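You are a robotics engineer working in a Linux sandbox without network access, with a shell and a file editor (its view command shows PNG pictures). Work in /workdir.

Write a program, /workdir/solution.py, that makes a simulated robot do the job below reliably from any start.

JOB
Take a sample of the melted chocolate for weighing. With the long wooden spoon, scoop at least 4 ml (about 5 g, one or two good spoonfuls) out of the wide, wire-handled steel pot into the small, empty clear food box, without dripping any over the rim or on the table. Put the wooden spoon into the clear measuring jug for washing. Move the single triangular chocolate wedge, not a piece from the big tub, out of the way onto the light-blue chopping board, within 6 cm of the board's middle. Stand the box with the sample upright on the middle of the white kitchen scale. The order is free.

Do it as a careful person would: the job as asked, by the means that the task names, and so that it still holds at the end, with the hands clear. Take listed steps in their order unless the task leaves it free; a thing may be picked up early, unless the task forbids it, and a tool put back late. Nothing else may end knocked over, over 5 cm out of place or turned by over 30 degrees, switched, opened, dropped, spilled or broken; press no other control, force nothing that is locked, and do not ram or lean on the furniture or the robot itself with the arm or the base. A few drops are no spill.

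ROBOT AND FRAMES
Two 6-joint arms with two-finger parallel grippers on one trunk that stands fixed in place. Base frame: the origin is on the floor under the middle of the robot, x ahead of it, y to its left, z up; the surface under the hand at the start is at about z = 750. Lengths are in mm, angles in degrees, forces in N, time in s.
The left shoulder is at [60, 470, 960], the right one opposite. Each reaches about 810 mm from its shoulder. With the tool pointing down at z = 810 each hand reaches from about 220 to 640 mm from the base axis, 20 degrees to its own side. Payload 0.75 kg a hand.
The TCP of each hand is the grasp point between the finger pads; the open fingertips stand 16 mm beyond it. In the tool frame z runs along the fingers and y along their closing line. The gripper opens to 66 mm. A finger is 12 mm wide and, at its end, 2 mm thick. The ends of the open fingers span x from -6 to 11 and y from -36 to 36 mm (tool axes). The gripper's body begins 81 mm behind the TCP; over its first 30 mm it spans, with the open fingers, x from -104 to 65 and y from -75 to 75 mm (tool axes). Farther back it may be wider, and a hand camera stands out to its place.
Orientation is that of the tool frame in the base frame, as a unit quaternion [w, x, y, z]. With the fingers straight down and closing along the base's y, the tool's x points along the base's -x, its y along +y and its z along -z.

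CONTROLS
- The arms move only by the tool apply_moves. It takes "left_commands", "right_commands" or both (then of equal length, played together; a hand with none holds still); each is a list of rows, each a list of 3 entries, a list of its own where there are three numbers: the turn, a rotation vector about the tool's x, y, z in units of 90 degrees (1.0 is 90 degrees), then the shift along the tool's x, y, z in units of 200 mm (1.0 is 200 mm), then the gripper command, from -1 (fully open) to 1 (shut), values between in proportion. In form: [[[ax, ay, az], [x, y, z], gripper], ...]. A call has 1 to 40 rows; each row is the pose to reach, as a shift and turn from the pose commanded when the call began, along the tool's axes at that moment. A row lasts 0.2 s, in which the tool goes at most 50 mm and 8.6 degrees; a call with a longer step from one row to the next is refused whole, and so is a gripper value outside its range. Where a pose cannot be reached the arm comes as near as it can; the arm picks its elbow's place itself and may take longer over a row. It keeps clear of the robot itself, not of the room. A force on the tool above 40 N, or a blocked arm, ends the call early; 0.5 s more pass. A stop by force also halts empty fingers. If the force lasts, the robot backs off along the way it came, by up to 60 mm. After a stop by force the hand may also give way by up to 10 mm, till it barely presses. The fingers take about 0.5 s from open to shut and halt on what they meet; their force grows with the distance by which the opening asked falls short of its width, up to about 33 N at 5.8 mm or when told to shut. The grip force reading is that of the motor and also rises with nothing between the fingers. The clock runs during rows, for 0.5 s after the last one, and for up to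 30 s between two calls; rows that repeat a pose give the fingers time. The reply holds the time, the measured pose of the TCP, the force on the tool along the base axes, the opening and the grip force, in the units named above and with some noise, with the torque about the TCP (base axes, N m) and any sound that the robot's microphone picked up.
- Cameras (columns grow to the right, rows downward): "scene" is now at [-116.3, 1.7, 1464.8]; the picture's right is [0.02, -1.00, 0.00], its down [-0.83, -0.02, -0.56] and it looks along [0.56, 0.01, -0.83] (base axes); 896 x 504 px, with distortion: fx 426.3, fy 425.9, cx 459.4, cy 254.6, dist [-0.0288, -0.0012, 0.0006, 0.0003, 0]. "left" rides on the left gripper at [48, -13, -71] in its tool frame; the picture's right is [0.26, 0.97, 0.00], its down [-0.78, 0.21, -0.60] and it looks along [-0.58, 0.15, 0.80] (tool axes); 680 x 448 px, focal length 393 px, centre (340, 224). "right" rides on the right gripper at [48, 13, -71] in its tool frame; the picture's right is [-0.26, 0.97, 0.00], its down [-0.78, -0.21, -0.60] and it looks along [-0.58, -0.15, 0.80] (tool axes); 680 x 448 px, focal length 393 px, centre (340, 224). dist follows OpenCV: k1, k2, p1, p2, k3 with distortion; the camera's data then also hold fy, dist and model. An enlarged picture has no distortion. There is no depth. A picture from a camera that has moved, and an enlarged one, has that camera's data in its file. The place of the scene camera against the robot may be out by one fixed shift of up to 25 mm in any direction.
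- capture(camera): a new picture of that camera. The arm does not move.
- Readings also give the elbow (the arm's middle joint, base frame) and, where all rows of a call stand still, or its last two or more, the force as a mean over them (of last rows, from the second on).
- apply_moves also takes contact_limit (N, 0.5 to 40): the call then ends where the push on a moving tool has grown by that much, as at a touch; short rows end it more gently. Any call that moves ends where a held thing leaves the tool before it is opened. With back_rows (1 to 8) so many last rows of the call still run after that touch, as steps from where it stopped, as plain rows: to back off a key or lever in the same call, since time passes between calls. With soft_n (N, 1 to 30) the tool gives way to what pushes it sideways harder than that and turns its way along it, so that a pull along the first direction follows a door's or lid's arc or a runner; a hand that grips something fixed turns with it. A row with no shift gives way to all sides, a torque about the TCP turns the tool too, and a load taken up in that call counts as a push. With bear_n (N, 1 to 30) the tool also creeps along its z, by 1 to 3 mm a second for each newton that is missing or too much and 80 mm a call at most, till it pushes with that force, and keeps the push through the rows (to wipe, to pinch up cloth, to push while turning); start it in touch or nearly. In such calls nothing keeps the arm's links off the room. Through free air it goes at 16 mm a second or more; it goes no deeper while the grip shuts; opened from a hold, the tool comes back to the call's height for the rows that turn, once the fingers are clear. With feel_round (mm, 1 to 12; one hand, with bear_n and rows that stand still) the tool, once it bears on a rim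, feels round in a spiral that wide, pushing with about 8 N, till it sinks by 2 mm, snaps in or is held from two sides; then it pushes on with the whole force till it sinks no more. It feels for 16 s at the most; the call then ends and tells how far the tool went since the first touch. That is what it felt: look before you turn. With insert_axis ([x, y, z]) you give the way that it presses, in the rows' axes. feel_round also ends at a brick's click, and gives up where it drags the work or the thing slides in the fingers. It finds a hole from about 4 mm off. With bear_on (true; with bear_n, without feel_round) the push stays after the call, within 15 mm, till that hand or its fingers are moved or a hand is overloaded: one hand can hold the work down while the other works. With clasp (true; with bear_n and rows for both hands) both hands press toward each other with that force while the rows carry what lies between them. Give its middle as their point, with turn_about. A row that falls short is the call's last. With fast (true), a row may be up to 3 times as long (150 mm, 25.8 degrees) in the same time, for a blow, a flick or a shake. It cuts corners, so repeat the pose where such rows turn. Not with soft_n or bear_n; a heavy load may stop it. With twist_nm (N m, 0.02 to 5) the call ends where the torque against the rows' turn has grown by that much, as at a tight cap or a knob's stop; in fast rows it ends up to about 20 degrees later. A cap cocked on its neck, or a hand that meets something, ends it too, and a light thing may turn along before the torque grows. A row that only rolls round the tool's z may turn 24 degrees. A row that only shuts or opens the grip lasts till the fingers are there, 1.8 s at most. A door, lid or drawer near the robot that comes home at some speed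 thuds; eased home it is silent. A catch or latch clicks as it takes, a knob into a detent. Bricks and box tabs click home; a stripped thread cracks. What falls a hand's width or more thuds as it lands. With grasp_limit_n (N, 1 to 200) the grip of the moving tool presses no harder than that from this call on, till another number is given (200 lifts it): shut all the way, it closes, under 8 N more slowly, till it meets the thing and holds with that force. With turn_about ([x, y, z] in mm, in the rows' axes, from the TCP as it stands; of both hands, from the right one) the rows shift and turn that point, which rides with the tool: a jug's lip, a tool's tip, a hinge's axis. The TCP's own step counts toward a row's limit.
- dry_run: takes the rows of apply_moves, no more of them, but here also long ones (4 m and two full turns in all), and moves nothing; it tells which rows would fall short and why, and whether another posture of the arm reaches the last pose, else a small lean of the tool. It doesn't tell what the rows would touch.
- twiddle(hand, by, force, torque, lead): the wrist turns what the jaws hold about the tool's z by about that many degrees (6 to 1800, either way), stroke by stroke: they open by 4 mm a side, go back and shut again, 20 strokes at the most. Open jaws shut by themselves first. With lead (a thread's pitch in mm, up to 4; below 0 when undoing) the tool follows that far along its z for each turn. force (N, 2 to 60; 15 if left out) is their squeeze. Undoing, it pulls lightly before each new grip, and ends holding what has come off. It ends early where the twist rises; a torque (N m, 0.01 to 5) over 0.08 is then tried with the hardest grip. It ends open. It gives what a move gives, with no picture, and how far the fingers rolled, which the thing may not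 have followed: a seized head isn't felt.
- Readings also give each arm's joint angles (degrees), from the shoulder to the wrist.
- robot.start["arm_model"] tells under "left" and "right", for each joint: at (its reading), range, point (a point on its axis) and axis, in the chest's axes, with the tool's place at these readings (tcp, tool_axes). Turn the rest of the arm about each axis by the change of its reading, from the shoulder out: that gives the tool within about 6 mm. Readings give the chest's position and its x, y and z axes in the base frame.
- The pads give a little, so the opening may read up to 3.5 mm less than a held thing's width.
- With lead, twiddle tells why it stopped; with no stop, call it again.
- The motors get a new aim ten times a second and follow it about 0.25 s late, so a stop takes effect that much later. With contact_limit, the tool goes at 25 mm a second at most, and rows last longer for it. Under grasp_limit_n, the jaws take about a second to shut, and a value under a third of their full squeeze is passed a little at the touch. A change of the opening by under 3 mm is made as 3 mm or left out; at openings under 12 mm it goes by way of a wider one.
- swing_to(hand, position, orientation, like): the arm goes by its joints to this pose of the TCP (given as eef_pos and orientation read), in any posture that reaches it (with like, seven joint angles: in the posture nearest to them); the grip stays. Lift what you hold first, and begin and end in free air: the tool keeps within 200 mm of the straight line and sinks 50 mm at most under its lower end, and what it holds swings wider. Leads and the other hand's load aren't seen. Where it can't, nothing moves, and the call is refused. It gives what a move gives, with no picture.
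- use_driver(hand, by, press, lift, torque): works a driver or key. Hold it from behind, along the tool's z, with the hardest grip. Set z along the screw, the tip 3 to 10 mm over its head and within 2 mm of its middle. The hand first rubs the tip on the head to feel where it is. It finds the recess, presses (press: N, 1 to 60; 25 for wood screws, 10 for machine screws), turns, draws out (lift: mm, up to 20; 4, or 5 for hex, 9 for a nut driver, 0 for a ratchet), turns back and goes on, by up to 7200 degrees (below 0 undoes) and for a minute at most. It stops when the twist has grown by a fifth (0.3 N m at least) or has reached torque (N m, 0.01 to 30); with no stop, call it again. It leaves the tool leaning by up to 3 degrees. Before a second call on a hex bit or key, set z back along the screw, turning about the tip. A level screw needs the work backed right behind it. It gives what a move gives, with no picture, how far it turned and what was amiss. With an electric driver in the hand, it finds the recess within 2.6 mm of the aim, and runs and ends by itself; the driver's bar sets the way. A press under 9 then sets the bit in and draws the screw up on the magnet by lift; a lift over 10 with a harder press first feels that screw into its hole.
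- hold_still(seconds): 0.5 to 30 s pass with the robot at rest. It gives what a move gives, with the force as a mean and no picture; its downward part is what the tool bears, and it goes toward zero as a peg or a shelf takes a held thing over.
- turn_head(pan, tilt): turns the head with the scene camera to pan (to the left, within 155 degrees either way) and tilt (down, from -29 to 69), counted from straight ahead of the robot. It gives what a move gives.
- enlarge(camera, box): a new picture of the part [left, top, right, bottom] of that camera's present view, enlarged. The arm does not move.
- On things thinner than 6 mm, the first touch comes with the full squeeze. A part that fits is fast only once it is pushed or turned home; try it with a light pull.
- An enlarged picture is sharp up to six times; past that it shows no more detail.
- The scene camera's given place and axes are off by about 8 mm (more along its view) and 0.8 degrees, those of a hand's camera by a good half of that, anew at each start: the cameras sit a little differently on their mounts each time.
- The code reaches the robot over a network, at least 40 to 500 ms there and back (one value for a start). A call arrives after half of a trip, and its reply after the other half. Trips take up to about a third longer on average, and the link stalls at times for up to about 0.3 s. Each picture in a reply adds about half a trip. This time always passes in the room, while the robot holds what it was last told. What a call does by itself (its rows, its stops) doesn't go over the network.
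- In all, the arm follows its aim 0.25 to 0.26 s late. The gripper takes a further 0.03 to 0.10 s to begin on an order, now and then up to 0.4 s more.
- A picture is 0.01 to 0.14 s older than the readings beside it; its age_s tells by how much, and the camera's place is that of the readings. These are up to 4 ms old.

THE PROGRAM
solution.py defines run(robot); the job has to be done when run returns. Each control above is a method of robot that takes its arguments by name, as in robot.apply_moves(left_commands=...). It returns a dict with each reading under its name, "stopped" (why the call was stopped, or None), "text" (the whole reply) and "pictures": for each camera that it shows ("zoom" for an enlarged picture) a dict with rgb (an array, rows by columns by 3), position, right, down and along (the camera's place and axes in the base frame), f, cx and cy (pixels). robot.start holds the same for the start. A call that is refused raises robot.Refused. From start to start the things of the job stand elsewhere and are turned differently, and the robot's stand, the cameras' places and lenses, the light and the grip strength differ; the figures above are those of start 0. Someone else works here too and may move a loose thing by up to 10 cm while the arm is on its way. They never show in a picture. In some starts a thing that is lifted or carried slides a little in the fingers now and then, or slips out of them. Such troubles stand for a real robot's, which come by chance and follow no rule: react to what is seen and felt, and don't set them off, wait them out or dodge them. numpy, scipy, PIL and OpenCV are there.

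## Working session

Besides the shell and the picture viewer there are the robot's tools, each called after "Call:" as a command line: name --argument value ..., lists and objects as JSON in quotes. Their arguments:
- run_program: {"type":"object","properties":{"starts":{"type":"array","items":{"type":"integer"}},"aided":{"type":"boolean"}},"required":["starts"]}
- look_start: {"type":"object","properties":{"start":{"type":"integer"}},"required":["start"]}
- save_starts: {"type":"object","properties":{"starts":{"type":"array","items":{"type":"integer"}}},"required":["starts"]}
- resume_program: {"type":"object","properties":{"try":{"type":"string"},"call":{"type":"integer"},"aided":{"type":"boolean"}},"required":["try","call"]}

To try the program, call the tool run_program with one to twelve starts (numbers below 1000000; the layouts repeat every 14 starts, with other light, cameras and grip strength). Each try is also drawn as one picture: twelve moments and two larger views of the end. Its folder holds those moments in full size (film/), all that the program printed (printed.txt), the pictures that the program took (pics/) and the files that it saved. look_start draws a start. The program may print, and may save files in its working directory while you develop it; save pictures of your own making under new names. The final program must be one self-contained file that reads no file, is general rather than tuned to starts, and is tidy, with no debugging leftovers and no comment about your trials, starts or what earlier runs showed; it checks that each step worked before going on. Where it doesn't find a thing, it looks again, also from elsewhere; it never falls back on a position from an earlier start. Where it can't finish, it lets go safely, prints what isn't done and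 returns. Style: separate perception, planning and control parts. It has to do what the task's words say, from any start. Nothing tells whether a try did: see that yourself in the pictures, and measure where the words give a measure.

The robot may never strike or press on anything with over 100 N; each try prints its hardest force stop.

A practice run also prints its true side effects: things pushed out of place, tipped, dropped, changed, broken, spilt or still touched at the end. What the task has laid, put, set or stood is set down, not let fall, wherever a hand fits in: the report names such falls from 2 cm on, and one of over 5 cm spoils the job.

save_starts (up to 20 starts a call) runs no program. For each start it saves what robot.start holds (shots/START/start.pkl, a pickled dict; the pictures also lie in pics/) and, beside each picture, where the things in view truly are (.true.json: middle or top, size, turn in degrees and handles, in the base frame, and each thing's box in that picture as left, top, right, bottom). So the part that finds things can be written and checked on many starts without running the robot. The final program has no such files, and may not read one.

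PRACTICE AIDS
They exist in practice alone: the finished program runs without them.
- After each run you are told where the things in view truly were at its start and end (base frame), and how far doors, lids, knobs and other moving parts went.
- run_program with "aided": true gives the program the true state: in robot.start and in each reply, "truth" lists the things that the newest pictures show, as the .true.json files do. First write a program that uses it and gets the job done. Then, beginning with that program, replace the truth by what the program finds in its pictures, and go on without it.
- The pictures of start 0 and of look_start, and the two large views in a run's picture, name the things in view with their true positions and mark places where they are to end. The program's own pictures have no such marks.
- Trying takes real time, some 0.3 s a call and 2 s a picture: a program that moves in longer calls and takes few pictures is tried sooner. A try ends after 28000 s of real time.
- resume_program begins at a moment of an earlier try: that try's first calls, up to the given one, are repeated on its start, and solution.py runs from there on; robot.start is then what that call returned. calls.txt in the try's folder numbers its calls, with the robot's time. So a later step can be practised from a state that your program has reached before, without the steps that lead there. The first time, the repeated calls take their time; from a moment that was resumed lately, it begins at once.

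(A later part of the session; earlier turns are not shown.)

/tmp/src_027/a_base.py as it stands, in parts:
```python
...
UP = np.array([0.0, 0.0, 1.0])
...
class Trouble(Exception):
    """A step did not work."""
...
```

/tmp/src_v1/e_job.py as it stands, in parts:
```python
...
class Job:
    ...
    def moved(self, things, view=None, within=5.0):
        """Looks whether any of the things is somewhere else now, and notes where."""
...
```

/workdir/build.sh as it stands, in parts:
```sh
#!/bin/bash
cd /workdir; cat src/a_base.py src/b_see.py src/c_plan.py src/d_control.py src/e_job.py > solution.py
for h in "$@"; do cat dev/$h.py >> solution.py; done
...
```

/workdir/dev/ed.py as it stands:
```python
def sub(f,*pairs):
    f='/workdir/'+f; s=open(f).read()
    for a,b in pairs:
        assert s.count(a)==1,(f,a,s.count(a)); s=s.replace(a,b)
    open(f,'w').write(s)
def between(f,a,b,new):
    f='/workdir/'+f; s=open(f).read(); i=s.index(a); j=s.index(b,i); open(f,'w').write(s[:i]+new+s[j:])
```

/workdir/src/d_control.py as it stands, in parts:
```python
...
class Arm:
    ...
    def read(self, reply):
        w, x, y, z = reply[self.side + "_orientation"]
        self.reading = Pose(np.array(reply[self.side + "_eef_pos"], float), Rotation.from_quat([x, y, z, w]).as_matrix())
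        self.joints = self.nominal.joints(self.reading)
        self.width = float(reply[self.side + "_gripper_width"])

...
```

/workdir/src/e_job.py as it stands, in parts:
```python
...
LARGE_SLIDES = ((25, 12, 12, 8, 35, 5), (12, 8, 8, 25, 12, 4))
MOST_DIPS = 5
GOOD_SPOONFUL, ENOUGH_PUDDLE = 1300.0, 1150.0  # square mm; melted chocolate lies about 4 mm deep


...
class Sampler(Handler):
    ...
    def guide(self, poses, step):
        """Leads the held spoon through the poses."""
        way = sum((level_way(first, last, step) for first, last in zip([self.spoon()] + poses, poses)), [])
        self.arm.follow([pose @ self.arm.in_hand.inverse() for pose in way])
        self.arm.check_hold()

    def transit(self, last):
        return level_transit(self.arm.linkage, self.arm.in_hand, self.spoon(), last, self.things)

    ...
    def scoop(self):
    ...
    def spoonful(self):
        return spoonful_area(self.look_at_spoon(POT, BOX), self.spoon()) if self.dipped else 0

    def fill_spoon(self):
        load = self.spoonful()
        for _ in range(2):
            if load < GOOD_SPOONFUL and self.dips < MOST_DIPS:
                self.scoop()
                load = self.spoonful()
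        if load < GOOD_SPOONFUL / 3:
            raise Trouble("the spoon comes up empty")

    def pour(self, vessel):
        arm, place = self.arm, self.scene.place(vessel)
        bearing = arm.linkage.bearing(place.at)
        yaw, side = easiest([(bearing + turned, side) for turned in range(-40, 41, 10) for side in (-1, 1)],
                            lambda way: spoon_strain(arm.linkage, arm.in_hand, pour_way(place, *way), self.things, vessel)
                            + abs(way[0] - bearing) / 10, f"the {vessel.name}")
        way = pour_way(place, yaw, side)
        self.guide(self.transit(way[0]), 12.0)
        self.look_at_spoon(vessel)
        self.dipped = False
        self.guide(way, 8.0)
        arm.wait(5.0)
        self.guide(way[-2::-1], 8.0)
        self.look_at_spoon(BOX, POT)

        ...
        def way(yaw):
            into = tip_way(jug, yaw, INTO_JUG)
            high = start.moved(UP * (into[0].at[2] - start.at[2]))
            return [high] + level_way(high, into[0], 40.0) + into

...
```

```bash
cd /workdir; cat src/b_see.py
```

```text
# ----------------------------------------------------------------------------------------------
# Perception: the things' outlines are fitted to the edges in the pictures
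# ----------------------------------------------------------------------------------------------

def pieces_of(line):
    """The pieces (N, 2, 3) between the points of a line."""
    return np.stack([line[:-1], line[1:]], 1)


def strokes(corners, z, closed=True, step=4.0):
    """Short pieces along a polygon at the height z."""
    corners = np.asarray(corners, float)
    if closed:
        corners = np.vstack([corners, corners[:1]])
    run = np.r_[0, np.cumsum(np.linalg.norm(np.diff(corners, axis=0), axis=1))]
    marks = np.linspace(0, run[-1], max(2, int(run[-1] / step) + 1))
    return pieces_of(np.stack([np.interp(marks, run, corners[:, 0]), np.interp(marks, run, corners[:, 1]),
                               np.full(len(marks), float(z))], 1))


def arc(radius, first=0.0, last=360.0, centre=(0.0, 0.0)):
    angles = np.radians(np.linspace(first, last, 2 + int(abs(last - first) / 6)))
    return np.stack([np.cos(angles), np.sin(angles)], 1) * radius + centre


def rounded(length, width, radius, centre=(0.0, 0.0)):
    inner = np.array([length, width]) / 2 - radius
    signs = ((1, 1), (-1, 1), (-1, -1), (1, -1))
    return np.vstack([arc(radius, 90 * k, 90 * k + 90, inner * sign + centre) for k, sign in enumerate(signs)])


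def mirrored(corners, z, step=4.0):
    """An open line and its mirror image across the x axis."""
    corners = np.asarray(corners, float)
    return np.vstack([strokes(corners, z, False, step), strokes(corners * [1, -1], z, False, step)])


@dataclass(frozen=True, eq=False)
class Shape:
    """A thing in its own frame, whose origin lies on what the thing stands on.

    edges are what a camera sees of it. solids are the upright rounded blocks that enclose it:
    middle x, length, width, corner radius, height. period is the turn after which it looks the same.
    """
    name: str
    period: float
    least_score: float
    solids: tuple
    edges: np.ndarray

    @property
    def radius(self):
        return float(np.linalg.norm(self.edges[..., :2], axis=-1).max())


STRAY = 115.0  # how far a thing is first looked for around its last place
SCALE_TOP, BOARD_TOP, WEDGE_TOP, BOX_RIM, POT_RIM, JUG_RIM = 18.0, 8.0, 23.0, 60.0, 57.0, 144.0
WEDGE_CORNERS = np.array([[33.0, 12.7], [-27.0, 16.7], [-6.0, -29.4]])
SPOON_TIP, SPOON_AXIS, SPOON_LIP, SPOON_BELLY = 149.5, 6.0, 10.5, 9.5
SPOON_BOWL, SPOON_BOWL_HALF = 107.0, np.array([42.4, 24.0])

SCALE = Shape("kitchen scale", 360, 0.8, ((0, 220, 170, 19, 21),), np.vstack([
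    strokes(rounded(221, 170, 19), SCALE_TOP - 1),
    strokes(rounded(25, 61, 1, (-85.5, 0.5)), SCALE_TOP),
    strokes(arc(9.5, centre=(-86, -54.5)), SCALE_TOP + 2)]))
BOARD = Shape("chopping board", 360, 0.75, ((0, 146, 260, 14, 8),), np.vstack([
    strokes(rounded(146, 236, 14, (1, 12)), BOARD_TOP),
    strokes(rounded(126, 191, 12, (2, -1)), BOARD_TOP),
    strokes(rounded(60, 14, 6.9, (2, 110.5)), BOARD_TOP)]))
BOX = Shape("food box", 180, 0.62, ((0, 162, 90, 25, 61),), np.vstack([
    strokes(rounded(162, 90, 25), BOX_RIM),
    strokes(rounded(153, 81, 21), BOX_RIM),
    strokes(rounded(143, 72, 20), 1)]))
POT = Shape("melting pot", 360, 0.55,
            ((0, 140, 140, 70, 58), (118, 110, 38, 12, 69), (-80, 34, 34, 3, 60)), np.vstack([
    mirrored(np.vstack([arc(65.5, 0, 72), [[0, 71]], arc(65.5, 108, 180)]), POT_RIM),
    strokes(arc(53.5), POT_RIM - 3),
    mirrored([[68, 18.5], [130, 14], [160, 13.5], [168, 7], [169, 0]], 63),
    mirrored([[68, 15], [130, 10.5], [158, 10]], 63),
    mirrored([[-68, 16], [-92, 16]], POT_RIM)]))
JUG = Shape("measuring jug", 360, 0.55,
            ((0, 122, 122, 61, 145), (70, 64, 28, 8, 145), (-55, 34, 30, 14, 145)), np.vstack([
    mirrored(np.vstack([arc(59.5, 0, 140), [[-69, 7], [-71, 0]]]), JUG_RIM),
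    mirrored([[55, 11], [82, 11]], JUG_RIM - 5),
    strokes(arc(49.5), 2)]))
SPOON = Shape("wooden spoon", 360, 0.9, ((0, 299, 14, 7, 13), (107, 85, 48, 24, 16)), np.vstack([
    strokes(arc(SPOON_BOWL_HALF, -160, 160, (SPOON_BOWL, 0)), SPOON_LIP, False),
    mirrored([[60, 5.4], [-146, 6.3], [-SPOON_TIP, 0]], SPOON_AXIS)]))
WEDGE = Shape("chocolate wedge", 360, 0.85, ((0, 66, 66, 33, 23),), strokes(WEDGE_CORNERS, WEDGE_TOP, step=2))
TINTS = {WEDGE: (WEDGE.edges[:, 0] * [0.6, 0.6, 1], 0.12, 0.76),
         SPOON: (np.array([(x, 0, 10) for x in range(-140, 140, 10)]), 0.3, 1.02)}
FINGER_OUTLINE = np.array([[14.8, 16.1, -16], [8.1, 2.8, 16], [8.1, 0, 16], [-1.4, 0, 16], [-19.2, 4.8, -34]])


def finger_outlines(width):
    """The fingers' outlines as the hand's camera sees them, in the tool's frame."""
    return [(FINGER_OUTLINE + [0, width / 2, 0]) * [1, side, 1] for side in (-1, 1)]


def edge_field(rgb, noise=2.5):
    """Each pixel's edge as (cos, sin) of twice its direction, scaled by its local contrast."""
    smooth = cv2.GaussianBlur(rgb, (0, 0), 1.0)
    gx = cv2.Sobel(smooth, cv2.CV_32F, 1, 0, scale=1 / 8)
    gy = cv2.Sobel(smooth, cv2.CV_32F, 0, 1, scale=1 / 8)
    xx, yy, xy = (gx * gx).sum(2), (gy * gy).sum(2), (gx * gy).sum(2)
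    around = cv2.GaussianBlur(xx + yy, (0, 0), 2.5)
    return np.dstack([yy - xx, -2 * xy]) / (0.5 * (xx + yy + around) + noise ** 2)[..., None]


def doubled(vectors):
    x, y = vectors[..., 0], vectors[..., 1]
    return np.stack([x * x - y * y, 2 * x * y], -1) / (x * x + y * y + 1e-9)[..., None]


def sample(image, pixels):
    flat = pixels.reshape(-1, pixels.shape[-2], 2).astype(np.float32)
    return cv2.remap(image, flat, None, cv2.INTER_LINEAR).reshape(pixels.shape[:-1] + image.shape[2:])


class View:
    """A picture and its camera, whose frame has x to the picture's right and z along the view.

    fix is the motion from where the camera is said to be to where it is.
    """

    def __init__(self, picture, fix=LEVEL):
        self.rgb = np.ascontiguousarray(np.asarray(picture["rgb"], np.float32)[..., :3])
        self.camera = fix @ Pose(np.array(picture["position"], float),
                                 np.array([picture["right"], picture["down"], picture["along"]], float).T)
        self.focal = np.array([picture["f"], picture.get("fy", picture["f"])], float)
        self.centre = np.array([picture["cx"], picture["cy"]], float)
        self.radial = np.array(picture.get("dist", (0.0, 0.0))[:2], float)
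        self.clear = np.ones(self.rgb.shape[:2], np.float32)
        self.fields = {}

    def project(self, points):
        local = (points - self.camera.at) @ self.camera.axes
        flat = local[..., :2] / np.maximum(local[..., 2:], 1.0)
        if self.radial.any():
            square = np.minimum((flat ** 2).sum(-1, keepdims=True), 3.0)
            flat = flat * (1 + self.radial[0] * square + self.radial[1] * square ** 2)
        return self.centre + self.focal * flat

    def pixel_size(self, point):
        return float(np.linalg.norm(point - self.camera.at) / self.focal[0])

    def hide(self, balls, margin):
        """Marks what lies behind the balls (x, y, z, radius) as not to be seen."""
        for ball in balls:
            if (ball[:3] - self.camera.at) @ self.camera.axes[:, 2] > ball[3] + margin:
                u, v = np.clip(self.project(ball[:3]), -9999, 9999).astype(int)
                cv2.circle(self.clear, (int(u), int(v)), int((ball[3] + margin) / self.pixel_size(ball[:3])), 0, -1)
        self.fields = {}

    def hide_fingers(self, width):
        """The same for the fingers, in a view that is given in the tool's frame."""
        for outline in finger_outlines(width):
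            pixels = self.project(outline)
            pixels[[0, -1]] += 8 * (pixels[[0, -1]] - pixels[[1, -2]])
            cv2.fillPoly(self.clear, [pixels.astype(np.int32)], 0)
            cv2.polylines(self.clear, [pixels.astype(np.int32)], False, 0, int(3 / self.pixel_size(outline[2])))
        self.fields = {}

    def shows(self, pieces):
        return sample(self.clear, self.project(pieces.mean(-2))) > 0.5

    def field(self, blur):
        """The edge field, blurred by about that many pixels."""
        level = 0 if blur < 0.7 else 1 + int(np.round(2 * np.log2(max(blur, 1.0))))
        if level not in self.fields:
            if level == 0:
                self.fields[0] = edge_field(self.rgb) * self.clear[..., None]
            else:
                sigma = 2 ** ((level - 1) / 2)
                self.fields[level] = cv2.GaussianBlur(self.field(0), (0, 0), sigma) * np.hypot(1, sigma / 1.6)
        return self.fields[level]

    def support(self, pieces, blur=0.0):
        """How well the picture's edges follow each of the pieces (..., N, 2, 3)."""
        ends = self.project(pieces.reshape(-1, 3)).reshape(pieces.shape[:-1] + (2,))
        first, last = ends[..., 0, :], ends[..., 1, :]
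        return (sample(self.field(blur), (first + last) / 2) * doubled(last - first)).sum(-1)

    def from_above(self, centre, reach, z, step):
        """The plane at the height z around the centre, and where it is seen. Columns go with x, rows with y."""
        x, y = np.meshgrid(*(c + np.arange(-r, r + step / 2, step) for c, r in zip(centre, reach)))
        pixels = self.project(np.dstack([x, y, np.full(x.shape, z)])).astype(np.float32)
        plan = cv2.remap(self.rgb, pixels, None, cv2.INTER_LINEAR, borderMode=cv2.BORDER_REPLICATE)
        return plan, sample(self.clear, pixels)


def placed(edges, pose):
    points = pose.place(edges.reshape(-1, 3))
    return points.reshape(points.shape[:-2] + edges.shape)


def all_edges(things):
    return np.vstack([placed(thing.edges, pose) for thing, pose in things.items()])


def climb(merit, first, spread, rounds=10, count=120):
    """Cross-entropy search; merit(candidates, narrowing) rates a batch of parameter vectors."""
    rng = np.random.default_rng(0)
    mean, cover = np.array(first, float), np.diag(np.square(spread, dtype=float))
    for k in range(rounds):
        draws = rng.multivariate_normal(np.zeros(len(mean)), cover, count // 2, method="cholesky")
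        batch = mean + np.vstack([draws, -draws])
        best = batch[np.argsort(merit(batch, 0.72 ** k))[-count // 6:]]
        cover = 0.7 * np.cov(best.T) + 0.3 * cover
        mean = best.mean(0)
    return mean


def best_fit(merit, spread, draws=3000, starts=4):
    """The best parameters around zero, from the likeliest of many draws. Returns them and their merit."""
    spread = np.asarray(spread, float)

    def weighed(batch, narrowing):
        return merit(batch, narrowing) - 0.006 * np.square(batch / spread).sum(1)

    batch = np.random.default_rng(0).normal(size=(draws, len(spread))) * spread
    rating = np.concatenate([weighed(part, 1.5) for part in np.array_split(batch, 1 + draws // 500)])
    fits = np.array([climb(weighed, first, 0.4 * spread, 12, 100) for first in batch[np.argsort(rating)[-starts:]]])
    best = fits[np.argmax(weighed(fits, 0.0))]
    return best, float(merit(best[None], 0.0)[0])


def candidates(view, thing, centre, reach, floor, count=6, cell=3.0):
    """The likeliest places (x, y, yaw) of a thing's middle within the reach around the centre."""
    half = int(thing.radius / cell) + 2
    cells = np.ceil(np.asarray(reach) / cell).astype(int) + half
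    middles, runs = thing.edges.mean(1), thing.edges[:, 1] - thing.edges[:, 0]
    levels = np.round(middles[:, 2] / 6)
    layers = []
    for level in np.unique(levels):
        own = levels == level
        plan, seen = view.from_above(centre, cells * cell, floor + middles[own, 2].mean(), cell / 3)
        field = edge_field(plan) * seen[..., None]
        layers.append((own, cv2.split(cv2.GaussianBlur(field, (0, 0), 2.0)[::3, ::3].astype(np.float32))))
    best = best_yaw = None
    for yaw in np.arange(0, thing.period, min(8.0, np.degrees(1.5 * cell / thing.radius))):
        spin = turn(2, yaw).T
        spots = np.round((middles @ spin)[:, :2] / cell).astype(int) + half
        weights = doubled(runs @ spin)
        total = 0
        for own, channels in layers:
            for k, channel in enumerate(channels):
                kernel = np.zeros((2 * half + 1,) * 2, np.float32)
                np.add.at(kernel, (spots[own, 1], spots[own, 0]), weights[own, k])
                total = total + cv2.matchTemplate(channel, kernel, cv2.TM_CCORR)
        if best is None:
            best, best_yaw = total, np.zeros(total.shape)
        best_yaw[total > best] = yaw
        best = np.maximum(best, total)
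    rows, columns = np.nonzero(best == cv2.dilate(best, np.ones((7, 7), np.uint8)))
    order = np.argsort(-best[rows, columns])[:count]
    corner = np.asarray(centre[:2]) - (cells - half) * cell
    return [(corner[0] + cell * c, corner[1] + cell * r, best_yaw[r, c])
            for r, c in zip(rows[order], columns[order])]


@dataclass(frozen=True, eq=False)
class Sighting:
    """A pose, how well the picture bears it out, and how much of the thing is in sight there."""
    pose: Pose
    score: float
    seen: float


def sighting_of(view, edges, pose, least_seen=0.5):
    pieces = placed(edges, pose)
    seen = float(view.shows(pieces).mean())
    return Sighting(pose, float(view.support(pieces, 0.6 / view.pixel_size(pose.at)).mean() / max(seen, least_seen)), seen)


def settle_outline(view, thing, guess, floor, slack=0.0):
    """Fits a thing near the guess (x, y, yaw). With slack, it may lie that much nearer or farther."""
    start = np.array([guess[0], guess[1], floor])
    blur = 2.0 / view.pixel_size(start)
    nearer = (view.camera.at - start) / (view.camera.at[2] - floor)

    def poses(batch):
        return standing(batch[..., 0], batch[..., 1], batch[..., 2], floor).moved(slack * batch[..., 3:] * nearer)

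    def merit(batch, narrowing):
        return view.support(placed(thing.edges, poses(batch)), blur * narrowing).mean(-1)

    best = climb(merit, (*guess, 0.0), [3, 3, np.degrees(3 / thing.radius), 1], 11 if slack else 7, 60)
    return sighting_of(view, thing.edges, poses(best))


def floor_under(point, things):
    """The height of what lies under a point: the scale, the board or the table."""
    for support, top in ((SCALE, SCALE_TOP), (BOARD, BOARD_TOP)):
        if support in things:
            local = things[support].inverse().point(point[0], point[1], TABLE)
            if np.all(np.abs(local[:2]) < np.array(support.solids[0][1:3]) / 2):
                return TABLE + top
    return TABLE


def has_its_colour(view, thing, pose):
    """Whether a thing whose outline is easily mistaken is also as brown as it should be."""
    if thing not in TINTS:
        return True
    points, least, most = TINTS[thing]
    red, _, blue = sample(view.rgb, view.project(pose.place(points))).T + 1
    return least < np.median(np.log(red / blue)) < most


def search(view, thing, centre, reach, things, slack=0.0):
    """The best sighting of a thing within the reach around the centre; a small one may stand on one of the things."""
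    supports, rough = (things, TABLE + SCALE_TOP / 2) if thing in (WEDGE, BOX) else ({}, TABLE)
    fits = []
    for x, y, yaw in candidates(view, thing, centre[:2], reach, rough):
        floor = floor_under((x, y), supports)
        x, y = (x, y) + (view.camera.at[:2] - (x, y)) * (floor - rough) / (view.camera.at[2] - rough)
        fit = settle_outline(view, thing, (x, y, yaw), floor, slack)
        if has_its_colour(view, thing, fit.pose):
            fits.append(fit)
    return max(fits, key=lambda fit: fit.score, default=Sighting(LEVEL, 0.0, 0.0))


def track(view, thing, things, within):
    """The pose of one of the things: as it was unless it is seen elsewhere, None if it is gone."""
    pose = things[thing]
    old = sighting_of(view, thing.edges, pose, 0.05)
    if old.seen > 0.6 and old.score > 1.25 * thing.least_score:
        return pose
    new = search(view, thing, pose.at, (STRAY, STRAY), things)
    if new.score >= thing.least_score and new.score > old.score + 0.15 and (old.seen > 0.2 or new.seen > 0.8):
        turned = abs(wrap((new.pose.yaw - pose.yaw) * 360 / thing.period)) * thing.period / 360
        return new.pose if new.pose.gap(pose)[0] > within or turned > 15 and within < 10 and new.seen > 0.85 else pose
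    return None if old.seen > 0.3 and old.score < 0.55 * thing.least_score else pose


def swivel(pivot, batch):
    """Motions from rows of a shift and a turn about the pivot."""
    spin = from_rotvec(batch[..., 3:])
    return Pose(pivot + batch[..., :3] - spin @ pivot, spin)


def camera_error(view, pivot, pieces, spread, blur):
    """The motion that brings a camera to where it truly is, from known edges in its picture, and a score."""
    pieces = pieces[view.shows(pieces)]
    if len(pieces) < 20:
        return LEVEL, 0.0
    pieces = pieces[::1 + len(pieces) // 260]

    def merit(batch, narrowing):
        return view.support(placed(pieces, swivel(pivot, batch).inverse()), blur * max(narrowing, 0.16)).mean(-1)

    best, score = best_fit(merit, spread)
    return swivel(pivot, best), score


def mount_error(view, width):
    """The same for a hand's camera on its mount, from the fingers in a view that is given in the tool's frame."""
    pieces = np.vstack([pieces_of(np.linspace(outline[k], outline[k + 1], count))
                        for outline in finger_outlines(width) for k, count in ((0, 14), (2, 9), (3, 16))])

    def errors(batch):
        return swivel(view.camera.at, np.concatenate([batch[..., :3] @ view.camera.axes.T, batch[..., 3:]], -1))

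    def merit(batch, narrowing):
        return view.support(placed(pieces, errors(batch).inverse()), 4.0 * max(narrowing, 0.3)).mean(-1)

    best, score = best_fit(merit, (4, 4, 8, 0.25, 0.25, 0.25), 20000, 6)
    return errors(best), score


def spoon_outline(eye):
    """The edges of the spoon in its own frame, as they show to an eye at that place of the frame."""
    half, middle = np.r_[SPOON_BOWL_HALF, SPOON_BELLY], np.array([SPOON_BOWL, 0, SPOON_LIP])
    sight = unit((eye - middle) / half)
    level = unit(np.cross(sight, UP))
    belly = pieces_of(arc(1.0, 0, 180) @ [level, np.cross(sight, level)])
    belly = belly[(belly[:, 0, 2] < -0.3) & (belly[:, 0, 0] > -0.85)]
    bowl = np.vstack([pieces_of(arc(1.0, -160, 160) @ np.eye(3)[:2]), belly])
    bowl[..., 2] += 0.09 * bowl[..., 0] - 0.18 * bowl[..., 0] ** 2
    flat = np.vstack([mirrored([[58, 5.6], [-144, 6.1]], 0, 6), strokes(arc(6.1, 110, 250, (-144.3, 0)), 0, False, 0.9)])
    across = unit(np.cross([1, 0, 0], eye - SPOON_AXIS * UP))
    return np.vstack([bowl * half + middle, flat[..., :2] @ [[1, 0, 0], across] + SPOON_AXIS * UP])


def fit_spoon(views, near, pivot, spread, blur, draws):
    """The pose of the spoon that the views bear out best, moved from a near one along the pivot's axes."""
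    outlines = [spoon_outline(near.inverse().point(*view.camera.at)) for view in views]
    inner = pivot.inverse() @ near

    def poses(batch):
        return pivot @ Pose(batch[..., :3], from_rotvec(batch[..., 3:])) @ inner

    def merit(batch, narrowing):
        spoons = poses(batch)
        return sum(view.support(placed(edges, spoons), max(blur * narrowing, 0.6) / view.pixel_size(pivot.at)).mean(-1)
                   for view, edges in zip(views, outlines))

    return poses(best_fit(merit, spread, draws, 1 + draws // 1000)[0])


def held_spoon(views, expected, tool, spreads):
    """The spoon as each view shows it. The spreads, tried in turn, tell how far it may have slid and turned in the fingers."""
    along = expected.axes[:, 0]
    normal = unit(np.cross(along, tool.axes[:, 1]))
    grip = expected.point((tool.point(0, 0, 12) - expected.at) @ along, 0, SPOON_AXIS)
    pivot = Pose(grip, np.stack([along, np.cross(normal, along), normal], 1))

    def sighting(view, rough):
        pose = fit_spoon([view], rough, Pose(grip, rough.axes), (3, 3, 3, 4, 1.5, 1.5), 2.0, 2000)
        return sighting_of(view, spoon_outline(pose.inverse().point(*view.camera.at)), pose, 0.25)

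    fits = []
    for spread in spreads:
        rough = fit_spoon(views, expected, pivot, spread, 4.0, int(300 * spread[4]) + 1500)
        fits.append([sighting(view, rough) for view in views])
        if np.mean([fit.score for fit in fits[-1]]) > 0.98:
            break
    return max(fits, key=lambda sightings: sum(fit.score for fit in sightings))


def spoon_gauges(view, spoon):
    """What a picture tells of the spoon's pose: functions of a pose that are zero for the true one, with their noise."""
    def gauge(spots, signs, lengthwise, noise):
        ray = unit(spoon.point(*spots[0]) - view.camera.at)
        across = unit(np.cross(ray, spoon.axes[:, 0]))
        way = np.cross(across, ray) if lengthwise else across
        return lambda pose: signs @ (pose.place(spots) - spoon.place(spots)) @ way, noise

    bowl, butt = [(SPOON_BOWL - 12, 0, SPOON_LIP - 2)], [(-SPOON_TIP, 0, SPOON_AXIS)]
    sides = [(SPOON_BOWL, side * SPOON_BOWL_HALF[1], SPOON_LIP) for side in (-1, 1)]
    shown = view.shows(spoon.place([bowl[0], butt[0]])[:, None])
    return [gauge(bowl, [1], False, 0.8 if shown[0] else 3), gauge(bowl, [1], True, 1.2 if shown[0] else 8),
            gauge(butt, [1], False, 1.8), gauge(butt, [1], True, 2.5 if shown[1] else 30),
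            gauge(sides, [1, -1], False, 0.9 + abs(spoon.pitch) / 15 if shown[0] else 30)]


def leaning_spoon_score(view, jug, bearing):
    """How clearly the spoon's handle rises from the jug's floor over its rim, near the bearing."""
    def merit(batch, narrowing):
        around = turn(2, bearing + batch[:, 0])
        tip = jug.at + (around @ (np.tanh(batch[:, 1:4]) * [20, 25, 2] + [-22, 0, 6])[..., None])[..., 0]
        axis = unit(jug.at + around[..., 0] * (52 + batch[:, 4:]) + JUG_RIM * UP - tip)
        line = tip[:, None] + np.arange(130, 2 * SPOON_TIP - 5, 6)[:, None] * axis[:, None]
        across = SPOON_AXIS * unit(np.cross(axis, view.camera.at - tip))[:, None]
        pieces = np.concatenate([np.stack([side[:, :-1], side[:, 1:]], 2) for side in (line - across, line + across)], 1)
        return view.support(pieces, 4.0 * max(narrowing, 0.15) / view.pixel_size(jug.at)).mean(-1)

    return best_fit(merit, (60, 1, 1, 1, 4))[1]


def puddle_area(view, box):
    """The area in square mm of the largest patch on the box's floor that is darker and browner than the rest."""
    x, y = np.meshgrid(np.arange(-70, 70.5), np.arange(-36, 36.5))
    pixels = view.project(box.place(np.dstack([x, y, np.full(x.shape, 3.0)])))
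    red, green, blue = np.moveaxis(sample(cv2.GaussianBlur(view.rgb, (0, 0), 1.0), pixels) + 1, -1, 0)
    brown = np.log(red / blue)
    wet = (green < 0.9 * np.percentile(green, 60)) & (brown > np.percentile(brown, 30) + 0.17)
    wet = (wet & (sample(view.clear, pixels) > 0.5)).astype(np.uint8)
    for operation, size in ((cv2.MORPH_OPEN, 5), (cv2.MORPH_CLOSE, 11)):
        wet = cv2.morphologyEx(wet, operation, cv2.getStructuringElement(cv2.MORPH_ELLIPSE, (size, size)))
    outlines, _ = cv2.findContours(wet, cv2.RETR_EXTERNAL, cv2.CHAIN_APPROX_SIMPLE)
    return max((cv2.contourArea(outline) for outline in outlines), default=0.0)


def spoonful_area(view, spoon):
    """The area in square mm of the spoon's bowl that is much less ruddy than its bare wood."""
    def ruddiness(x, y):
        red, _, blue = sample(view.rgb, view.project(spoon.place(np.stack([x, y, np.full(x.shape, 8.0)], -1)))).T
        return red - blue

    x, y = np.mgrid[55:SPOON_TIP, -24:25].reshape(2, -1)
    bowl = np.hypot((x - SPOON_BOWL - 3) / SPOON_BOWL_HALF[0], y / SPOON_BOWL_HALF[1]) < 0.9
    neck = (x < 75) & (np.abs(y) < 4)
    inside = ruddiness(x[bowl], y[bowl])
    wood = max(np.median(ruddiness(x[neck], y[neck])), np.percentile(inside, 90))
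    return int(((0.1 * wood < inside) & (inside < 0.62 * wood)).sum())
```

```bash
cd /workdir; cat > /tmp/e1.py <<'EOF'
exec(open('/workdir/dev/ed.py').read())
sub('src/e_job.py',
 ("""MOST_DIPS = 5
GOOD_SPOONFUL, ENOUGH_PUDDLE = 1300.0, 1150.0  # square mm; melted chocolate lies about 4 mm deep
""",
"""# Chocolate is measured by the area that it covers, in square mm; it lies about 4 mm deep.
ENOUGH_PUDDLE = 1150.0
LEAST_SPOONFUL = (1750, 1750, 1750, 1750, 1680, 1600, 1500, 1300, 450)  # by the number of dips so far
"""),
 ("""        load = self.spoonful()
        for _ in range(2):
            if load < GOOD_SPOONFUL and self.dips < MOST_DIPS:
                self.scoop()
                load = self.spoonful()
        if load < GOOD_SPOONFUL / 3:
            raise Trouble("the spoon comes up empty")
""",
"""        while self.dips < len(LEAST_SPOONFUL):
            if self.spoonful() >= LEAST_SPOONFUL[self.dips]:
                return
            self.scoop()
        raise Trouble("the spoon comes up empty")
"""),
 ("""        self.guide(self.transit(way[0]), 12.0)
""",
"""        self.guide(self.transit(way[0].moved(UP * 12)), 12.0)
"""))
EOF
python3 /tmp/e1.py; grep -n "GOOD_SPOONFUL\|MOST_DIPS" src/*.py dev/hook.py dev/simplan.py; cat dev/hook.py; ./build.sh hook
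```

```text
# ==== development hook ====
import sys, pickle as _pk, time as _tm, traceback as _tb
np.set_printoptions(precision=1, suppress=True, linewidth=220)
class _Log:
    def __init__(s, robot): s._r = robot; s.start = robot.start; s.Refused = robot.Refused; s.truth = {}; s.t = 0; s.n = 0; s.pics = []; s._note(robot.start)
    def _note(s, r):
        for t in r.get('truth', []) or []: s.truth[t['name'] + ('' if 'centre' in t else '_top')] = t
        if 'time_s' in r: s.t = r['time_s']
        s.pics = (s.pics + list((r.get('pictures') or {}).values()))[-2:]
        for l in r.get('text', '').split('\n'):
            if 'sound' in l or 'heard' in l or 'short' in l: _say('   >>', l[:200], log=s)
    def __getattr__(s, k):
        f = getattr(s._r, k)
        def g(**kw):
            r = f(**kw); s.n += 1; s._note(r); _REC.append((k, kw, _slim(r)))
            sd = 'left' if 'left_commands' in kw or kw.get('hand') == 'left' else 'right'
            if 'time_s' in r: open('log.txt', 'a').write(f"{s.n} {s.t} {k} {sd} rows {len(kw.get(sd + '_commands', []))} {({a: b for a, b in kw.items() if 'commands' not in a and a not in ('position', 'orientation', 'like', 'hand')})} p {r[sd + '_eef_pos']} F {r[sd + '_force']} w {r[sd + '_gripper_width']} {r[sd + '_finger_force']} {r['stopped'] or ''} | {' '.join(l for l in r['text'].splitlines() if not l.startswith(('left', 'right', 'chest', 'head', 'time', 'truth')))[:260]}\n")
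            return r
        return g
_L = None; _REC = []; _J = []; _S = []
def _slim(r): return dict(r, pictures={c: {a: b for a, b in p.items() if a != 'rgb'} for c, p in (r.get('pictures') or {}).items()})
def _wrap(cls, name, after, before=None):
    f = getattr(cls, name)
    def g(s, *a, **k):
        b = before(s, *a, **k) if before else None
        r = f(s, *a, **k); after(s, b if before else r, *a, **k); return r
    setattr(cls, name, g)
def _wrapf(name, after):
    f = globals()[name]
    def g(*a, **k):
        r = f(*a, **k); after(r, *a, **k); return r
    globals()[name] = g
def _say(*a, log=None): l = log or _L; print(f'[{l.n} {l.t:.0f}s]', *a, file=open('say.txt', 'a'))
def _tr(name): t = _L.truth.get(name, {}); return (t.get('centre'), t.get('yaw'), t.get('tilt')) if t else ''
_wrap(Job, '__init__', lambda s, r, *a: _J.append(s))
_wrapf('camera_error', lambda r, *a, **k: _S.append(round(r[1], 2)))
_wrapf('held_spoon', lambda r, *a, **k: _S.extend(f'{x.score:.2f}/{x.seen:.1f}' for x in r))
_wrapf('mount_error', lambda r, v, w: _say('mount', round(r[1], 2), r[0].point(*v.camera.at) - v.camera.at))
_wrapf('spoonful_area', lambda r, *a: _say('SPOONFUL', r))
_wrapf('puddle_area', lambda r, *a: _say('PUDDLE', r))
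_wrapf('leaning_spoon_score', lambda r, *a: _say('LEANING', round(r, 2)))
_wrap(Scene, 'align', lambda s, r, arm, thing, *a: _say('align', arm.side, thing.name, _S[-2:], 'tool-read', arm.tool.at - arm.reading.at, to_rotvec(arm.tool.axes @ arm.reading.axes.T)))
_wrap(Scene, 'find', lambda s, r, th, *a, **k: _say('find', th.name, r.at, round(r.yaw), _tr(th.name)))
_wrap(Eyes, 'set_up_side', lambda s, r, *a, **k: _say('side', _S[-2:]))
_wrap(Arm, 'touch_down', lambda s, r, *a: _say('touch', s.side, s.reading.at, 'tool', s.tool.at))
_wrap(Handler, 'take', lambda s, r, th, *a, **k: _say('took', th.name, 'w', s.arm.width, 'q', s.arm.joints.round(), 'tool in thing', s.arm.in_hand.inverse().at, 'z', s.arm.in_hand.inverse().axes[:, 2].round(2).tolist(), _tr(th.name)))
def _true_pot():
    t = _L.truth['melting pot']; return t['centre'] + turn(2, t['yaw']) @ [0, 37, 0]
def _look(s, b, vessel, *a, **k):
    exp, n = b; now = s.spoon(); tip = lambda p: p.point(SPOON_TIP, 0, 6); rel = attitude(now.yaw).T @ (tip(now) - s.things[vessel].at)
    extra = ''
    if 'wooden spoon' in _L.truth:
        t = _L.truth['wooden spoon']; off = (s.things[POT].at - _true_pot()) * [1, 1, 0]
        extra = f"err {now.point(0, 0, 8) - off - t['centre']} true tilt {t['tilt']}"
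    _say('look', vessel.name[-3:], *_S[n:], 'surprise', tip(now) - tip(exp), 'tip', rel, f'pitch {now.pitch:.1f} tilt {np.degrees(np.arccos(now.axes[2, 2])):.0f}', extra, 'hold', s.arm.belief.state[9:].round())
_wrap(Sampler, 'look_at_spoon', _look, lambda s, *a: (s.spoon(), len(_S)))
_wrap(Handler, 'set_down', lambda s, b, t: _say('set down', t.at, 'was', b), lambda s, t: _tr(s.arm.held.name))
_rec = Job.recover
def _recover(s): _say('TROUBLE', repr(sys.exc_info()[1]), [f.name for f in _tb.extract_tb(sys.exc_info()[2]) if f.name not in ('g', '<lambda>', 'attempt', 'step')], {k[-5:]: _tr(k) for k in ('wooden spoon', 'chocolate wedge', 'food box', 'measuring jug', 'melting pot')}); _rec(s)
Job.recover = _recover
_run = run
def run(robot):
    global _L
    _L = _Log(robot); t0 = _tm.time()
    try: _run(_L)
    except Exception: _tb.print_exc()
    try:
        sc = _J[0].scene; sc.table_views(); sc.eyes.area(sc.things[SCALE].at, (125, 100), 60)
    finally:
        _pk.dump((_slim(robot.start), _REC), open('calls.pkl', 'wb'))
        _say('end', f'{_tm.time() - t0:.0f}s real')
```

Call:
run_program --starts '[37,38,40,41,29,36,47,48]' --aided true

```text
start 37: the program ran to its end; ended at 224 s after 130 calls; force stops 0; side effects: none; picture: runs/029_start37/film.png
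truly, at the start (base frame, mm): wooden spoon middle [420.0, -180.0, 758.0], turned 0.0 degrees; melting pot middle [469.0, -63.0, 784.0], turned -90.0 degrees; food box middle [335.0, 82.0, 780.0], turned 2.0 degrees; measuring jug middle [475.0, -280.0, 822.0], turned 0.0 degrees; chocolate wedge middle [431.0, 293.0, 779.0], turned -90.0 degrees; chopping board top [657.0, 213.0, 758.0], turned -93.0 degrees; kitchen scale pan top [428.0, 300.0, 768.0], turned -90.0 degrees; kitchen scale tare button middle [324.0, 245.0, 769.0], slid to -0.0 (shut 0.0, open 2.0); kitchen scale middle [410.0, 300.0, 759.0], turned -90.0 degrees
truly, at the end (base frame, mm): wooden spoon middle [475.0, -315.0, 879.0], turned 112.0 degrees; melting pot middle [469.0, -63.0, 784.0], turned -90.0 degrees; food box middle [430.0, 289.0, 798.0], turned 1.0 degrees; measuring jug middle [475.0, -280.0, 822.0], turned 0.0 degrees; chocolate wedge middle [640.0, 222.0, 769.0], turned 46.0 degrees; chopping board top [657.0, 213.0, 758.0], turned -93.0 degrees; kitchen scale pan top [428.0, 300.0, 768.0], turned -90.0 degrees; kitchen scale middle [410.0, 300.0, 759.0], turned -90.0 degrees; kitchen scale tare button middle [324.0, 245.0, 769.0], slid to -0.0 (shut 0.0, open 2.0)
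truly, parts that move: kitchen scale tare button slides from 0 (shut) to 2 (open) mm: -0 at the start, -0 to -0 on the way, -0 at the end; gas knob turns from 0 (shut) to 170 (open) degrees: 0 at the start, 0 to 0 on the way, 0 at the end; cartridge lever slides from 0 (shut) to 34 (open) mm: 34 at the start, 34 to 34 on the way, 34 at the end; cartridge cover turns from 0 (shut) to 100 (open) degrees: -0 at the start, -0 to -0 on the way, -0 at the end; dial turns from 0 (shut) to 355 (open) degrees: 0 at the start, 0 to 0 on the way, 0 at the end
The job is done.

start 38: the program ran to its end; ended at 296 s after 176 calls; force stops 0; side effects: none; picture: runs/029_start38/film.png
truly, at the start (base frame, mm): wooden spoon middle [370.0, -180.0, 758.0], turned 0.0 degrees; melting pot middle [473.0, -38.0, 785.0], turned -102.0 degrees; food box middle [324.0, 119.0, 780.0], turned 175.0 degrees; measuring jug middle [457.0, -293.0, 822.0], turned -5.0 degrees; chocolate wedge middle [381.0, 293.0, 779.0], turned -90.0 degrees; chopping board top [607.0, 213.0, 758.0], turned -93.0 degrees; kitchen scale pan top [378.0, 300.0, 768.0], turned -90.0 degrees; kitchen scale tare button middle [274.0, 245.0, 769.0], slid to -0.0 (shut 0.0, open 2.0); kitchen scale middle [360.0, 300.0, 759.0], turned -90.0 degrees; chopping board middle [608.0, 225.0, 754.0], turned -93.0 degrees; gas knob middle [669.0, 193.0, 798.0], turned to 0.0 degrees (shut 0.0, open 170.0)
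truly, at the end (base frame, mm): wooden spoon middle [454.0, -328.0, 879.0], turned 109.0 degrees; melting pot middle [473.0, -38.0, 785.0], turned -102.0 degrees; food box middle [384.0, 302.0, 798.0], turned -179.0 degrees; measuring jug middle [457.0, -293.0, 822.0], turned -5.0 degrees; chocolate wedge middle [598.0, 220.0, 769.0], turned 14.0 degrees; chopping board top [605.0, 214.0, 758.0], turned -93.0 degrees; kitchen scale pan top [378.0, 300.0, 768.0], turned -90.0 degrees; kitchen scale middle [360.0, 300.0, 759.0], turned -90.0 degrees; kitchen scale tare button middle [274.0, 245.0, 769.0], slid to -0.0 (shut 0.0, open 2.0); filled mould middle [589.0, 525.0, 753.0], turned 2.0 degrees
truly, parts that move: kitchen scale tare button slides from 0 (shut) to 2 (open) mm: -0 at the start, -0 to -0 on the way, -0 at the end; gas knob turns from 0 (shut) to 170 (open) degrees: 0 at the start, 0 to 0 on the way, 0 at the end; cartridge lever slides from 0 (shut) to 34 (open) mm: 34 at the start, 34 to 34 on the way, 34 at the end; cartridge cover turns from 0 (shut) to 100 (open) degrees: -0 at the start, -0 to -0 on the way, -0 at the end; dial turns from 0 (shut) to 355 (open) degrees: 0 at the start, 0 to 0 on the way, 0 at the end
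Trouble: no free way to the pot
Trouble: no free way to the pot
Trouble: no free way to the pot
Trouble: no free way to the pot
Trouble: no free way to the pot
Trouble: no free way to the pot
Trouble: no free way to the pot
Trouble: no free way to the pot
Trouble: no free way to the pot
Trouble: no free way to the pot
Not done: 4 ml of chocolate in the box

start 40: the program ran to its end; ended at 297 s after 130 calls; force stops 0; side effects: none; picture: runs/029_start40/film.png
truly, at the start (base frame, mm): wooden spoon middle [275.0, -132.0, 758.0], turned -95.0 degrees; melting pot middle [479.0, -50.0, 784.0], turned 90.0 degrees; food box middle [365.0, 130.0, 780.0], turned 17.0 degrees; measuring jug middle [420.0, -241.0, 822.0], turned -89.0 degrees; chocolate wedge middle [381.0, 293.0, 779.0], turned -90.0 degrees; chopping board top [607.0, 213.0, 758.0], turned -93.0 degrees; kitchen scale pan top [378.0, 300.0, 768.0], turned -90.0 degrees; kitchen scale tare button middle [274.0, 245.0, 769.0], slid to -0.0 (shut 0.0, open 2.0); kitchen scale middle [360.0, 300.0, 759.0], turned -90.0 degrees
truly, at the end (base frame, mm): wooden spoon middle [229.0, -70.0, 758.0], turned -98.0 degrees; melting pot middle [479.0, -50.0, 784.0], turned 90.0 degrees; food box middle [382.0, 290.0, 798.0], turned 2.0 degrees; measuring jug middle [420.0, -241.0, 822.0], turned -89.0 degrees; chocolate wedge middle [603.0, 220.0, 769.0], turned 14.0 degrees; chopping board top [607.0, 213.0, 758.0], turned -93.0 degrees; kitchen scale pan top [378.0, 300.0, 768.0], turned -90.0 degrees; kitchen scale middle [360.0, 300.0, 759.0], turned -90.0 degrees; kitchen scale tare button middle [274.0, 245.0, 769.0], slid to -0.0 (shut 0.0, open 2.0); filled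 mould middle [589.0, 525.0, 753.0], turned 2.0 degrees
truly, parts that move: kitchen scale tare button slides from 0 (shut) to 2 (open) mm: -0 at the start, -0 to -0 on the way, -0 at the end; gas knob turns from 0 (shut) to 170 (open) degrees: 0 at the start, 0 to 0 on the way, 0 at the end; cartridge lever slides from 0 (shut) to 34 (open) mm: 34 at the start, 34 to 34 on the way, 34 at the end; cartridge cover turns from 0 (shut) to 100 (open) degrees: -0 at the start, -0 to -0 on the way, -0 at the end
Trouble: the wooden spoon is not under the hand
Trouble: no free way to move the hand
Trouble: no free way to move the hand
Trouble: no free way to move the hand
Trouble: no free way to move the hand
Trouble: no free way to move the hand
Trouble: no free way to move the hand
Trouble: no free way to move the hand
Trouble: no free way to move the hand
Trouble: no free way to move the hand
Trouble: no free way to move the hand
Trouble: no free way to move the hand
Trouble: no free way to move the hand
Trouble: no free way to move the hand
Trouble: no free way to move the hand
Trouble: no free way to move the hand
Trouble: no free way to move the hand
Not done: 4 ml of chocolate in the box, the spoon in the jug

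start 41: the program ran to its end; ended at 238 s after 133 calls; force stops 0; side effects: none; picture: runs/029_start41/film.png
truly, at the start (base frame, mm): wooden spoon middle [403.0, -165.0, 758.0], turned 1.0 degrees; melting pot middle [529.0, -50.0, 784.0], turned 90.0 degrees; food box middle [352.0, 137.0, 780.0], turned -167.0 degrees; measuring jug middle [475.0, -280.0, 822.0], turned 0.0 degrees; chocolate wedge middle [431.0, 293.0, 779.0], turned -90.0 degrees; chopping board top [657.0, 213.0, 758.0], turned -93.0 degrees; kitchen scale pan top [428.0, 300.0, 768.0], turned -90.0 degrees; kitchen scale tare button middle [324.0, 245.0, 769.0], slid to -0.0 (shut 0.0, open 2.0); kitchen scale middle [410.0, 300.0, 759.0], turned -90.0 degrees; chopping board middle [658.0, 225.0, 754.0], turned -93.0 degrees
truly, at the end (base frame, mm): wooden spoon middle [442.0, -247.0, 879.0], turned -62.0 degrees; melting pot middle [529.0, -50.0, 784.0], turned 90.0 degrees; food box middle [427.0, 290.0, 798.0], turned -179.0 degrees; measuring jug middle [475.0, -280.0, 822.0], turned 0.0 degrees; chocolate wedge middle [647.0, 231.0, 769.0], turned 91.0 degrees; chopping board top [657.0, 213.0, 758.0], turned -93.0 degrees; kitchen scale pan top [428.0, 300.0, 768.0], turned -90.0 degrees; kitchen scale middle [410.0, 300.0, 759.0], turned -90.0 degrees; kitchen scale tare button middle [324.0, 245.0, 769.0], slid to -0.0 (shut 0.0, open 2.0)
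truly, parts that move: kitchen scale tare button slides from 0 (shut) to 2 (open) mm: -0 at the start, -0 to -0 on the way, -0 at the end; gas knob turns from 0 (shut) to 170 (open) degrees: 0 at the start, 0 to 0 on the way, 0 at the end; cartridge lever slides from 0 (shut) to 34 (open) mm: 34 at the start, 34 to 34 on the way, 34 at the end; cartridge cover turns from 0 (shut) to 100 (open) degrees: -0 at the start, -0 to -0 on the way, -0 at the end
The job is done.

start 29: the program ran to its end; ended at 230 s after 132 calls; force stops 0; side effects: none; picture: runs/029_start29/film.png
truly, at the start (base frame, mm): wooden spoon middle [420.0, -180.0, 758.0], turned 0.0 degrees; melting pot middle [529.0, -50.0, 784.0], turned 90.0 degrees; food box middle [461.0, 125.0, 780.0], turned -174.0 degrees; measuring jug middle [475.0, -280.0, 822.0], turned 0.0 degrees; chocolate wedge middle [431.0, 293.0, 779.0], turned -90.0 degrees; chopping board top [657.0, 213.0, 758.0], turned -93.0 degrees; kitchen scale pan top [428.0, 300.0, 768.0], turned -90.0 degrees; kitchen scale tare button middle [324.0, 245.0, 769.0], slid to -0.0 (shut 0.0, open 2.0); kitchen scale middle [410.0, 300.0, 759.0], turned -90.0 degrees
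truly, at the end (base frame, mm): wooden spoon middle [443.0, -246.0, 879.0], turned -60.0 degrees; melting pot middle [529.0, -50.0, 784.0], turned 90.0 degrees; food box middle [429.0, 302.0, 798.0], turned 179.0 degrees; measuring jug middle [475.0, -280.0, 822.0], turned 0.0 degrees; chocolate wedge middle [646.0, 224.0, 769.0], turned 91.0 degrees; chopping board top [657.0, 213.0, 758.0], turned -93.0 degrees; kitchen scale pan top [428.0, 300.0, 768.0], turned -90.0 degrees; kitchen scale middle [410.0, 300.0, 759.0], turned -90.0 degrees; kitchen scale tare button middle [324.0, 245.0, 769.0], slid to -0.0 (shut 0.0, open 2.0)
truly, parts that move: kitchen scale tare button slides from 0 (shut) to 2 (open) mm: -0 at the start, -0 to -0 on the way, -0 at the end; gas knob turns from 0 (shut) to 170 (open) degrees: 0 at the start, 0 to 0 on the way, 0 at the end; cartridge lever slides from 0 (shut) to 34 (open) mm: 34 at the start, 34 to 34 on the way, 34 at the end; cartridge cover turns from 0 (shut) to 100 (open) degrees: -0 at the start, -0 to -0 on the way, -0 at the end
The job is done.

start 36: the program ran to its end; ended at 291 s after 149 calls; force stops 0; side effects: none; picture: runs/029_start36/film.png
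truly, at the start (base frame, mm): wooden spoon middle [420.0, -180.0, 758.0], turned 0.0 degrees; melting pot middle [529.0, -50.0, 784.0], turned 90.0 degrees; food box middle [397.0, 98.0, 780.0], turned 3.0 degrees; measuring jug middle [415.0, -290.0, 822.0], turned 172.0 degrees; chocolate wedge middle [431.0, 293.0, 779.0], turned -90.0 degrees; chopping board top [657.0, 213.0, 758.0], turned -93.0 degrees; kitchen scale pan top [428.0, 300.0, 768.0], turned -90.0 degrees; kitchen scale tare button middle [324.0, 245.0, 769.0], slid to -0.0 (shut 0.0, open 2.0); kitchen scale middle [410.0, 300.0, 759.0], turned -90.0 degrees
truly, at the end (base frame, mm): wooden spoon middle [452.0, -323.0, 879.0], turned 120.0 degrees; melting pot middle [529.0, -50.0, 784.0], turned 90.0 degrees; food box middle [430.0, 293.0, 798.0], turned 0.0 degrees; measuring jug middle [415.0, -290.0, 822.0], turned 172.0 degrees; chocolate wedge middle [645.0, 222.0, 769.0], turned 59.0 degrees; chopping board top [657.0, 213.0, 758.0], turned -93.0 degrees; kitchen scale pan top [428.0, 300.0, 768.0], turned -90.0 degrees; kitchen scale middle [410.0, 300.0, 759.0], turned -90.0 degrees; kitchen scale tare button middle [324.0, 245.0, 769.0], slid to -0.0 (shut 0.0, open 2.0)
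truly, parts that move: kitchen scale tare button slides from 0 (shut) to 2 (open) mm: -0 at the start, -0 to -0 on the way, -0 at the end; gas knob turns from 0 (shut) to 170 (open) degrees: 0 at the start, 0 to 0 on the way, 0 at the end; cartridge lever slides from 0 (shut) to 34 (open) mm: 34 at the start, 34 to 34 on the way, 34 at the end; cartridge cover turns from 0 (shut) to 100 (open) degrees: -0 at the start, -0 to -0 on the way, -0 at the end; dial turns from 0 (shut) to 355 (open) degrees: 0 at the start, 0 to 0 on the way, 0 at the end
The job is done.

start 47: the program ran to its end; ended at 238 s after 130 calls; force stops 0; side effects: none; picture: runs/029_start47/film.png
truly, at the start (base frame, mm): wooden spoon middle [431.0, -148.0, 758.0], turned 0.0 degrees; melting pot middle [435.0, -27.0, 784.0], turned -96.0 degrees; food box middle [380.0, 120.0, 780.0], turned 0.0 degrees; measuring jug middle [416.0, -288.0, 822.0], turned -177.0 degrees; chocolate wedge middle [381.0, 293.0, 779.0], turned -90.0 degrees; chopping board top [607.0, 213.0, 758.0], turned -93.0 degrees; kitchen scale pan top [378.0, 300.0, 768.0], turned -90.0 degrees; kitchen scale tare button middle [274.0, 245.0, 769.0], slid to -0.0 (shut 0.0, open 2.0); kitchen scale middle [360.0, 300.0, 759.0], turned -90.0 degrees
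truly, at the end (base frame, mm): wooden spoon middle [439.0, -324.0, 879.0], turned 100.0 degrees; melting pot middle [435.0, -27.0, 784.0], turned -96.0 degrees; food box middle [380.0, 289.0, 798.0], turned 1.0 degrees; measuring jug middle [416.0, -288.0, 822.0], turned -177.0 degrees; chocolate wedge middle [584.0, 200.0, 769.0], turned -117.0 degrees; chopping board top [607.0, 213.0, 758.0], turned -93.0 degrees; kitchen scale pan top [378.0, 300.0, 768.0], turned -90.0 degrees; kitchen scale middle [360.0, 300.0, 759.0], turned -90.0 degrees; kitchen scale tare button middle [274.0, 245.0, 769.0], slid to -0.0 (shut 0.0, open 2.0); filled mould middle [589.0, 525.0, 753.0], turned 2.0 degrees
truly, parts that move: kitchen scale tare button slides from 0 (shut) to 2 (open) mm: -0 at the start, -0 to -0 on the way, -0 at the end; gas knob turns from 0 (shut) to 170 (open) degrees: 0 at the start, 0 to 0 on the way, 0 at the end; cartridge lever slides from 0 (shut) to 34 (open) mm: 34 at the start, 34 to 34 on the way, 34 at the end; cartridge cover turns from 0 (shut) to 100 (open) degrees: -0 at the start, -0 to -0 on the way, -0 at the end; dial turns from 0 (shut) to 355 (open) degrees: 0 at the start, 0 to 0 on the way, 0 at the end
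The job is done.

start 48: the program ran to its end; ended at 274 s after 127 calls; force stops 0; side effects: none; picture: runs/029_start48/film.png
truly, at the start (base frame, mm): wooden spoon middle [258.0, -163.0, 758.0], turned -98.0 degrees; melting pot middle [479.0, -50.0, 784.0], turned 90.0 degrees; food box middle [390.0, 107.0, 780.0], turned 176.0 degrees; measuring jug middle [425.0, -280.0, 822.0], turned 0.0 degrees; chocolate wedge middle [381.0, 293.0, 779.0], turned -90.0 degrees; chopping board top [607.0, 213.0, 758.0], turned -93.0 degrees; kitchen scale pan top [378.0, 300.0, 768.0], turned -90.0 degrees; kitchen scale tare button middle [274.0, 245.0, 769.0], slid to -0.0 (shut 0.0, open 2.0); kitchen scale middle [360.0, 300.0, 759.0], turned -90.0 degrees; chopping board middle [608.0, 225.0, 754.0], turned -93.0 degrees
truly, at the end (base frame, mm): wooden spoon middle [417.0, -317.0, 879.0], turned 101.0 degrees; melting pot middle [479.0, -50.0, 784.0], turned 90.0 degrees; food box middle [383.0, 305.0, 798.0], turned 180.0 degrees; measuring jug middle [425.0, -280.0, 822.0], turned 0.0 degrees; chocolate wedge middle [597.0, 219.0, 769.0], turned 16.0 degrees; chopping board top [606.0, 214.0, 758.0], turned -93.0 degrees; kitchen scale pan top [378.0, 300.0, 768.0], turned -90.0 degrees; kitchen scale middle [360.0, 300.0, 759.0], turned -90.0 degrees; kitchen scale tare button middle [274.0, 245.0, 769.0], slid to -0.0 (shut 0.0, open 2.0); filled mould middle [589.0, 525.0, 753.0], turned 2.0 degrees
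truly, parts that move: kitchen scale tare button slides from 0 (shut) to 2 (open) mm: -0 at the start, -0 to -0 on the way, -0 at the end; gas knob turns from 0 (shut) to 170 (open) degrees: 0 at the start, 0 to 0 on the way, 0 at the end; cartridge lever slides from 0 (shut) to 34 (open) mm: 34 at the start, 34 to 34 on the way, 34 at the end; cartridge cover turns from 0 (shut) to 100 (open) degrees: -0 at the start, -0 to -0 on the way, -0 at the end
The job is done.
```

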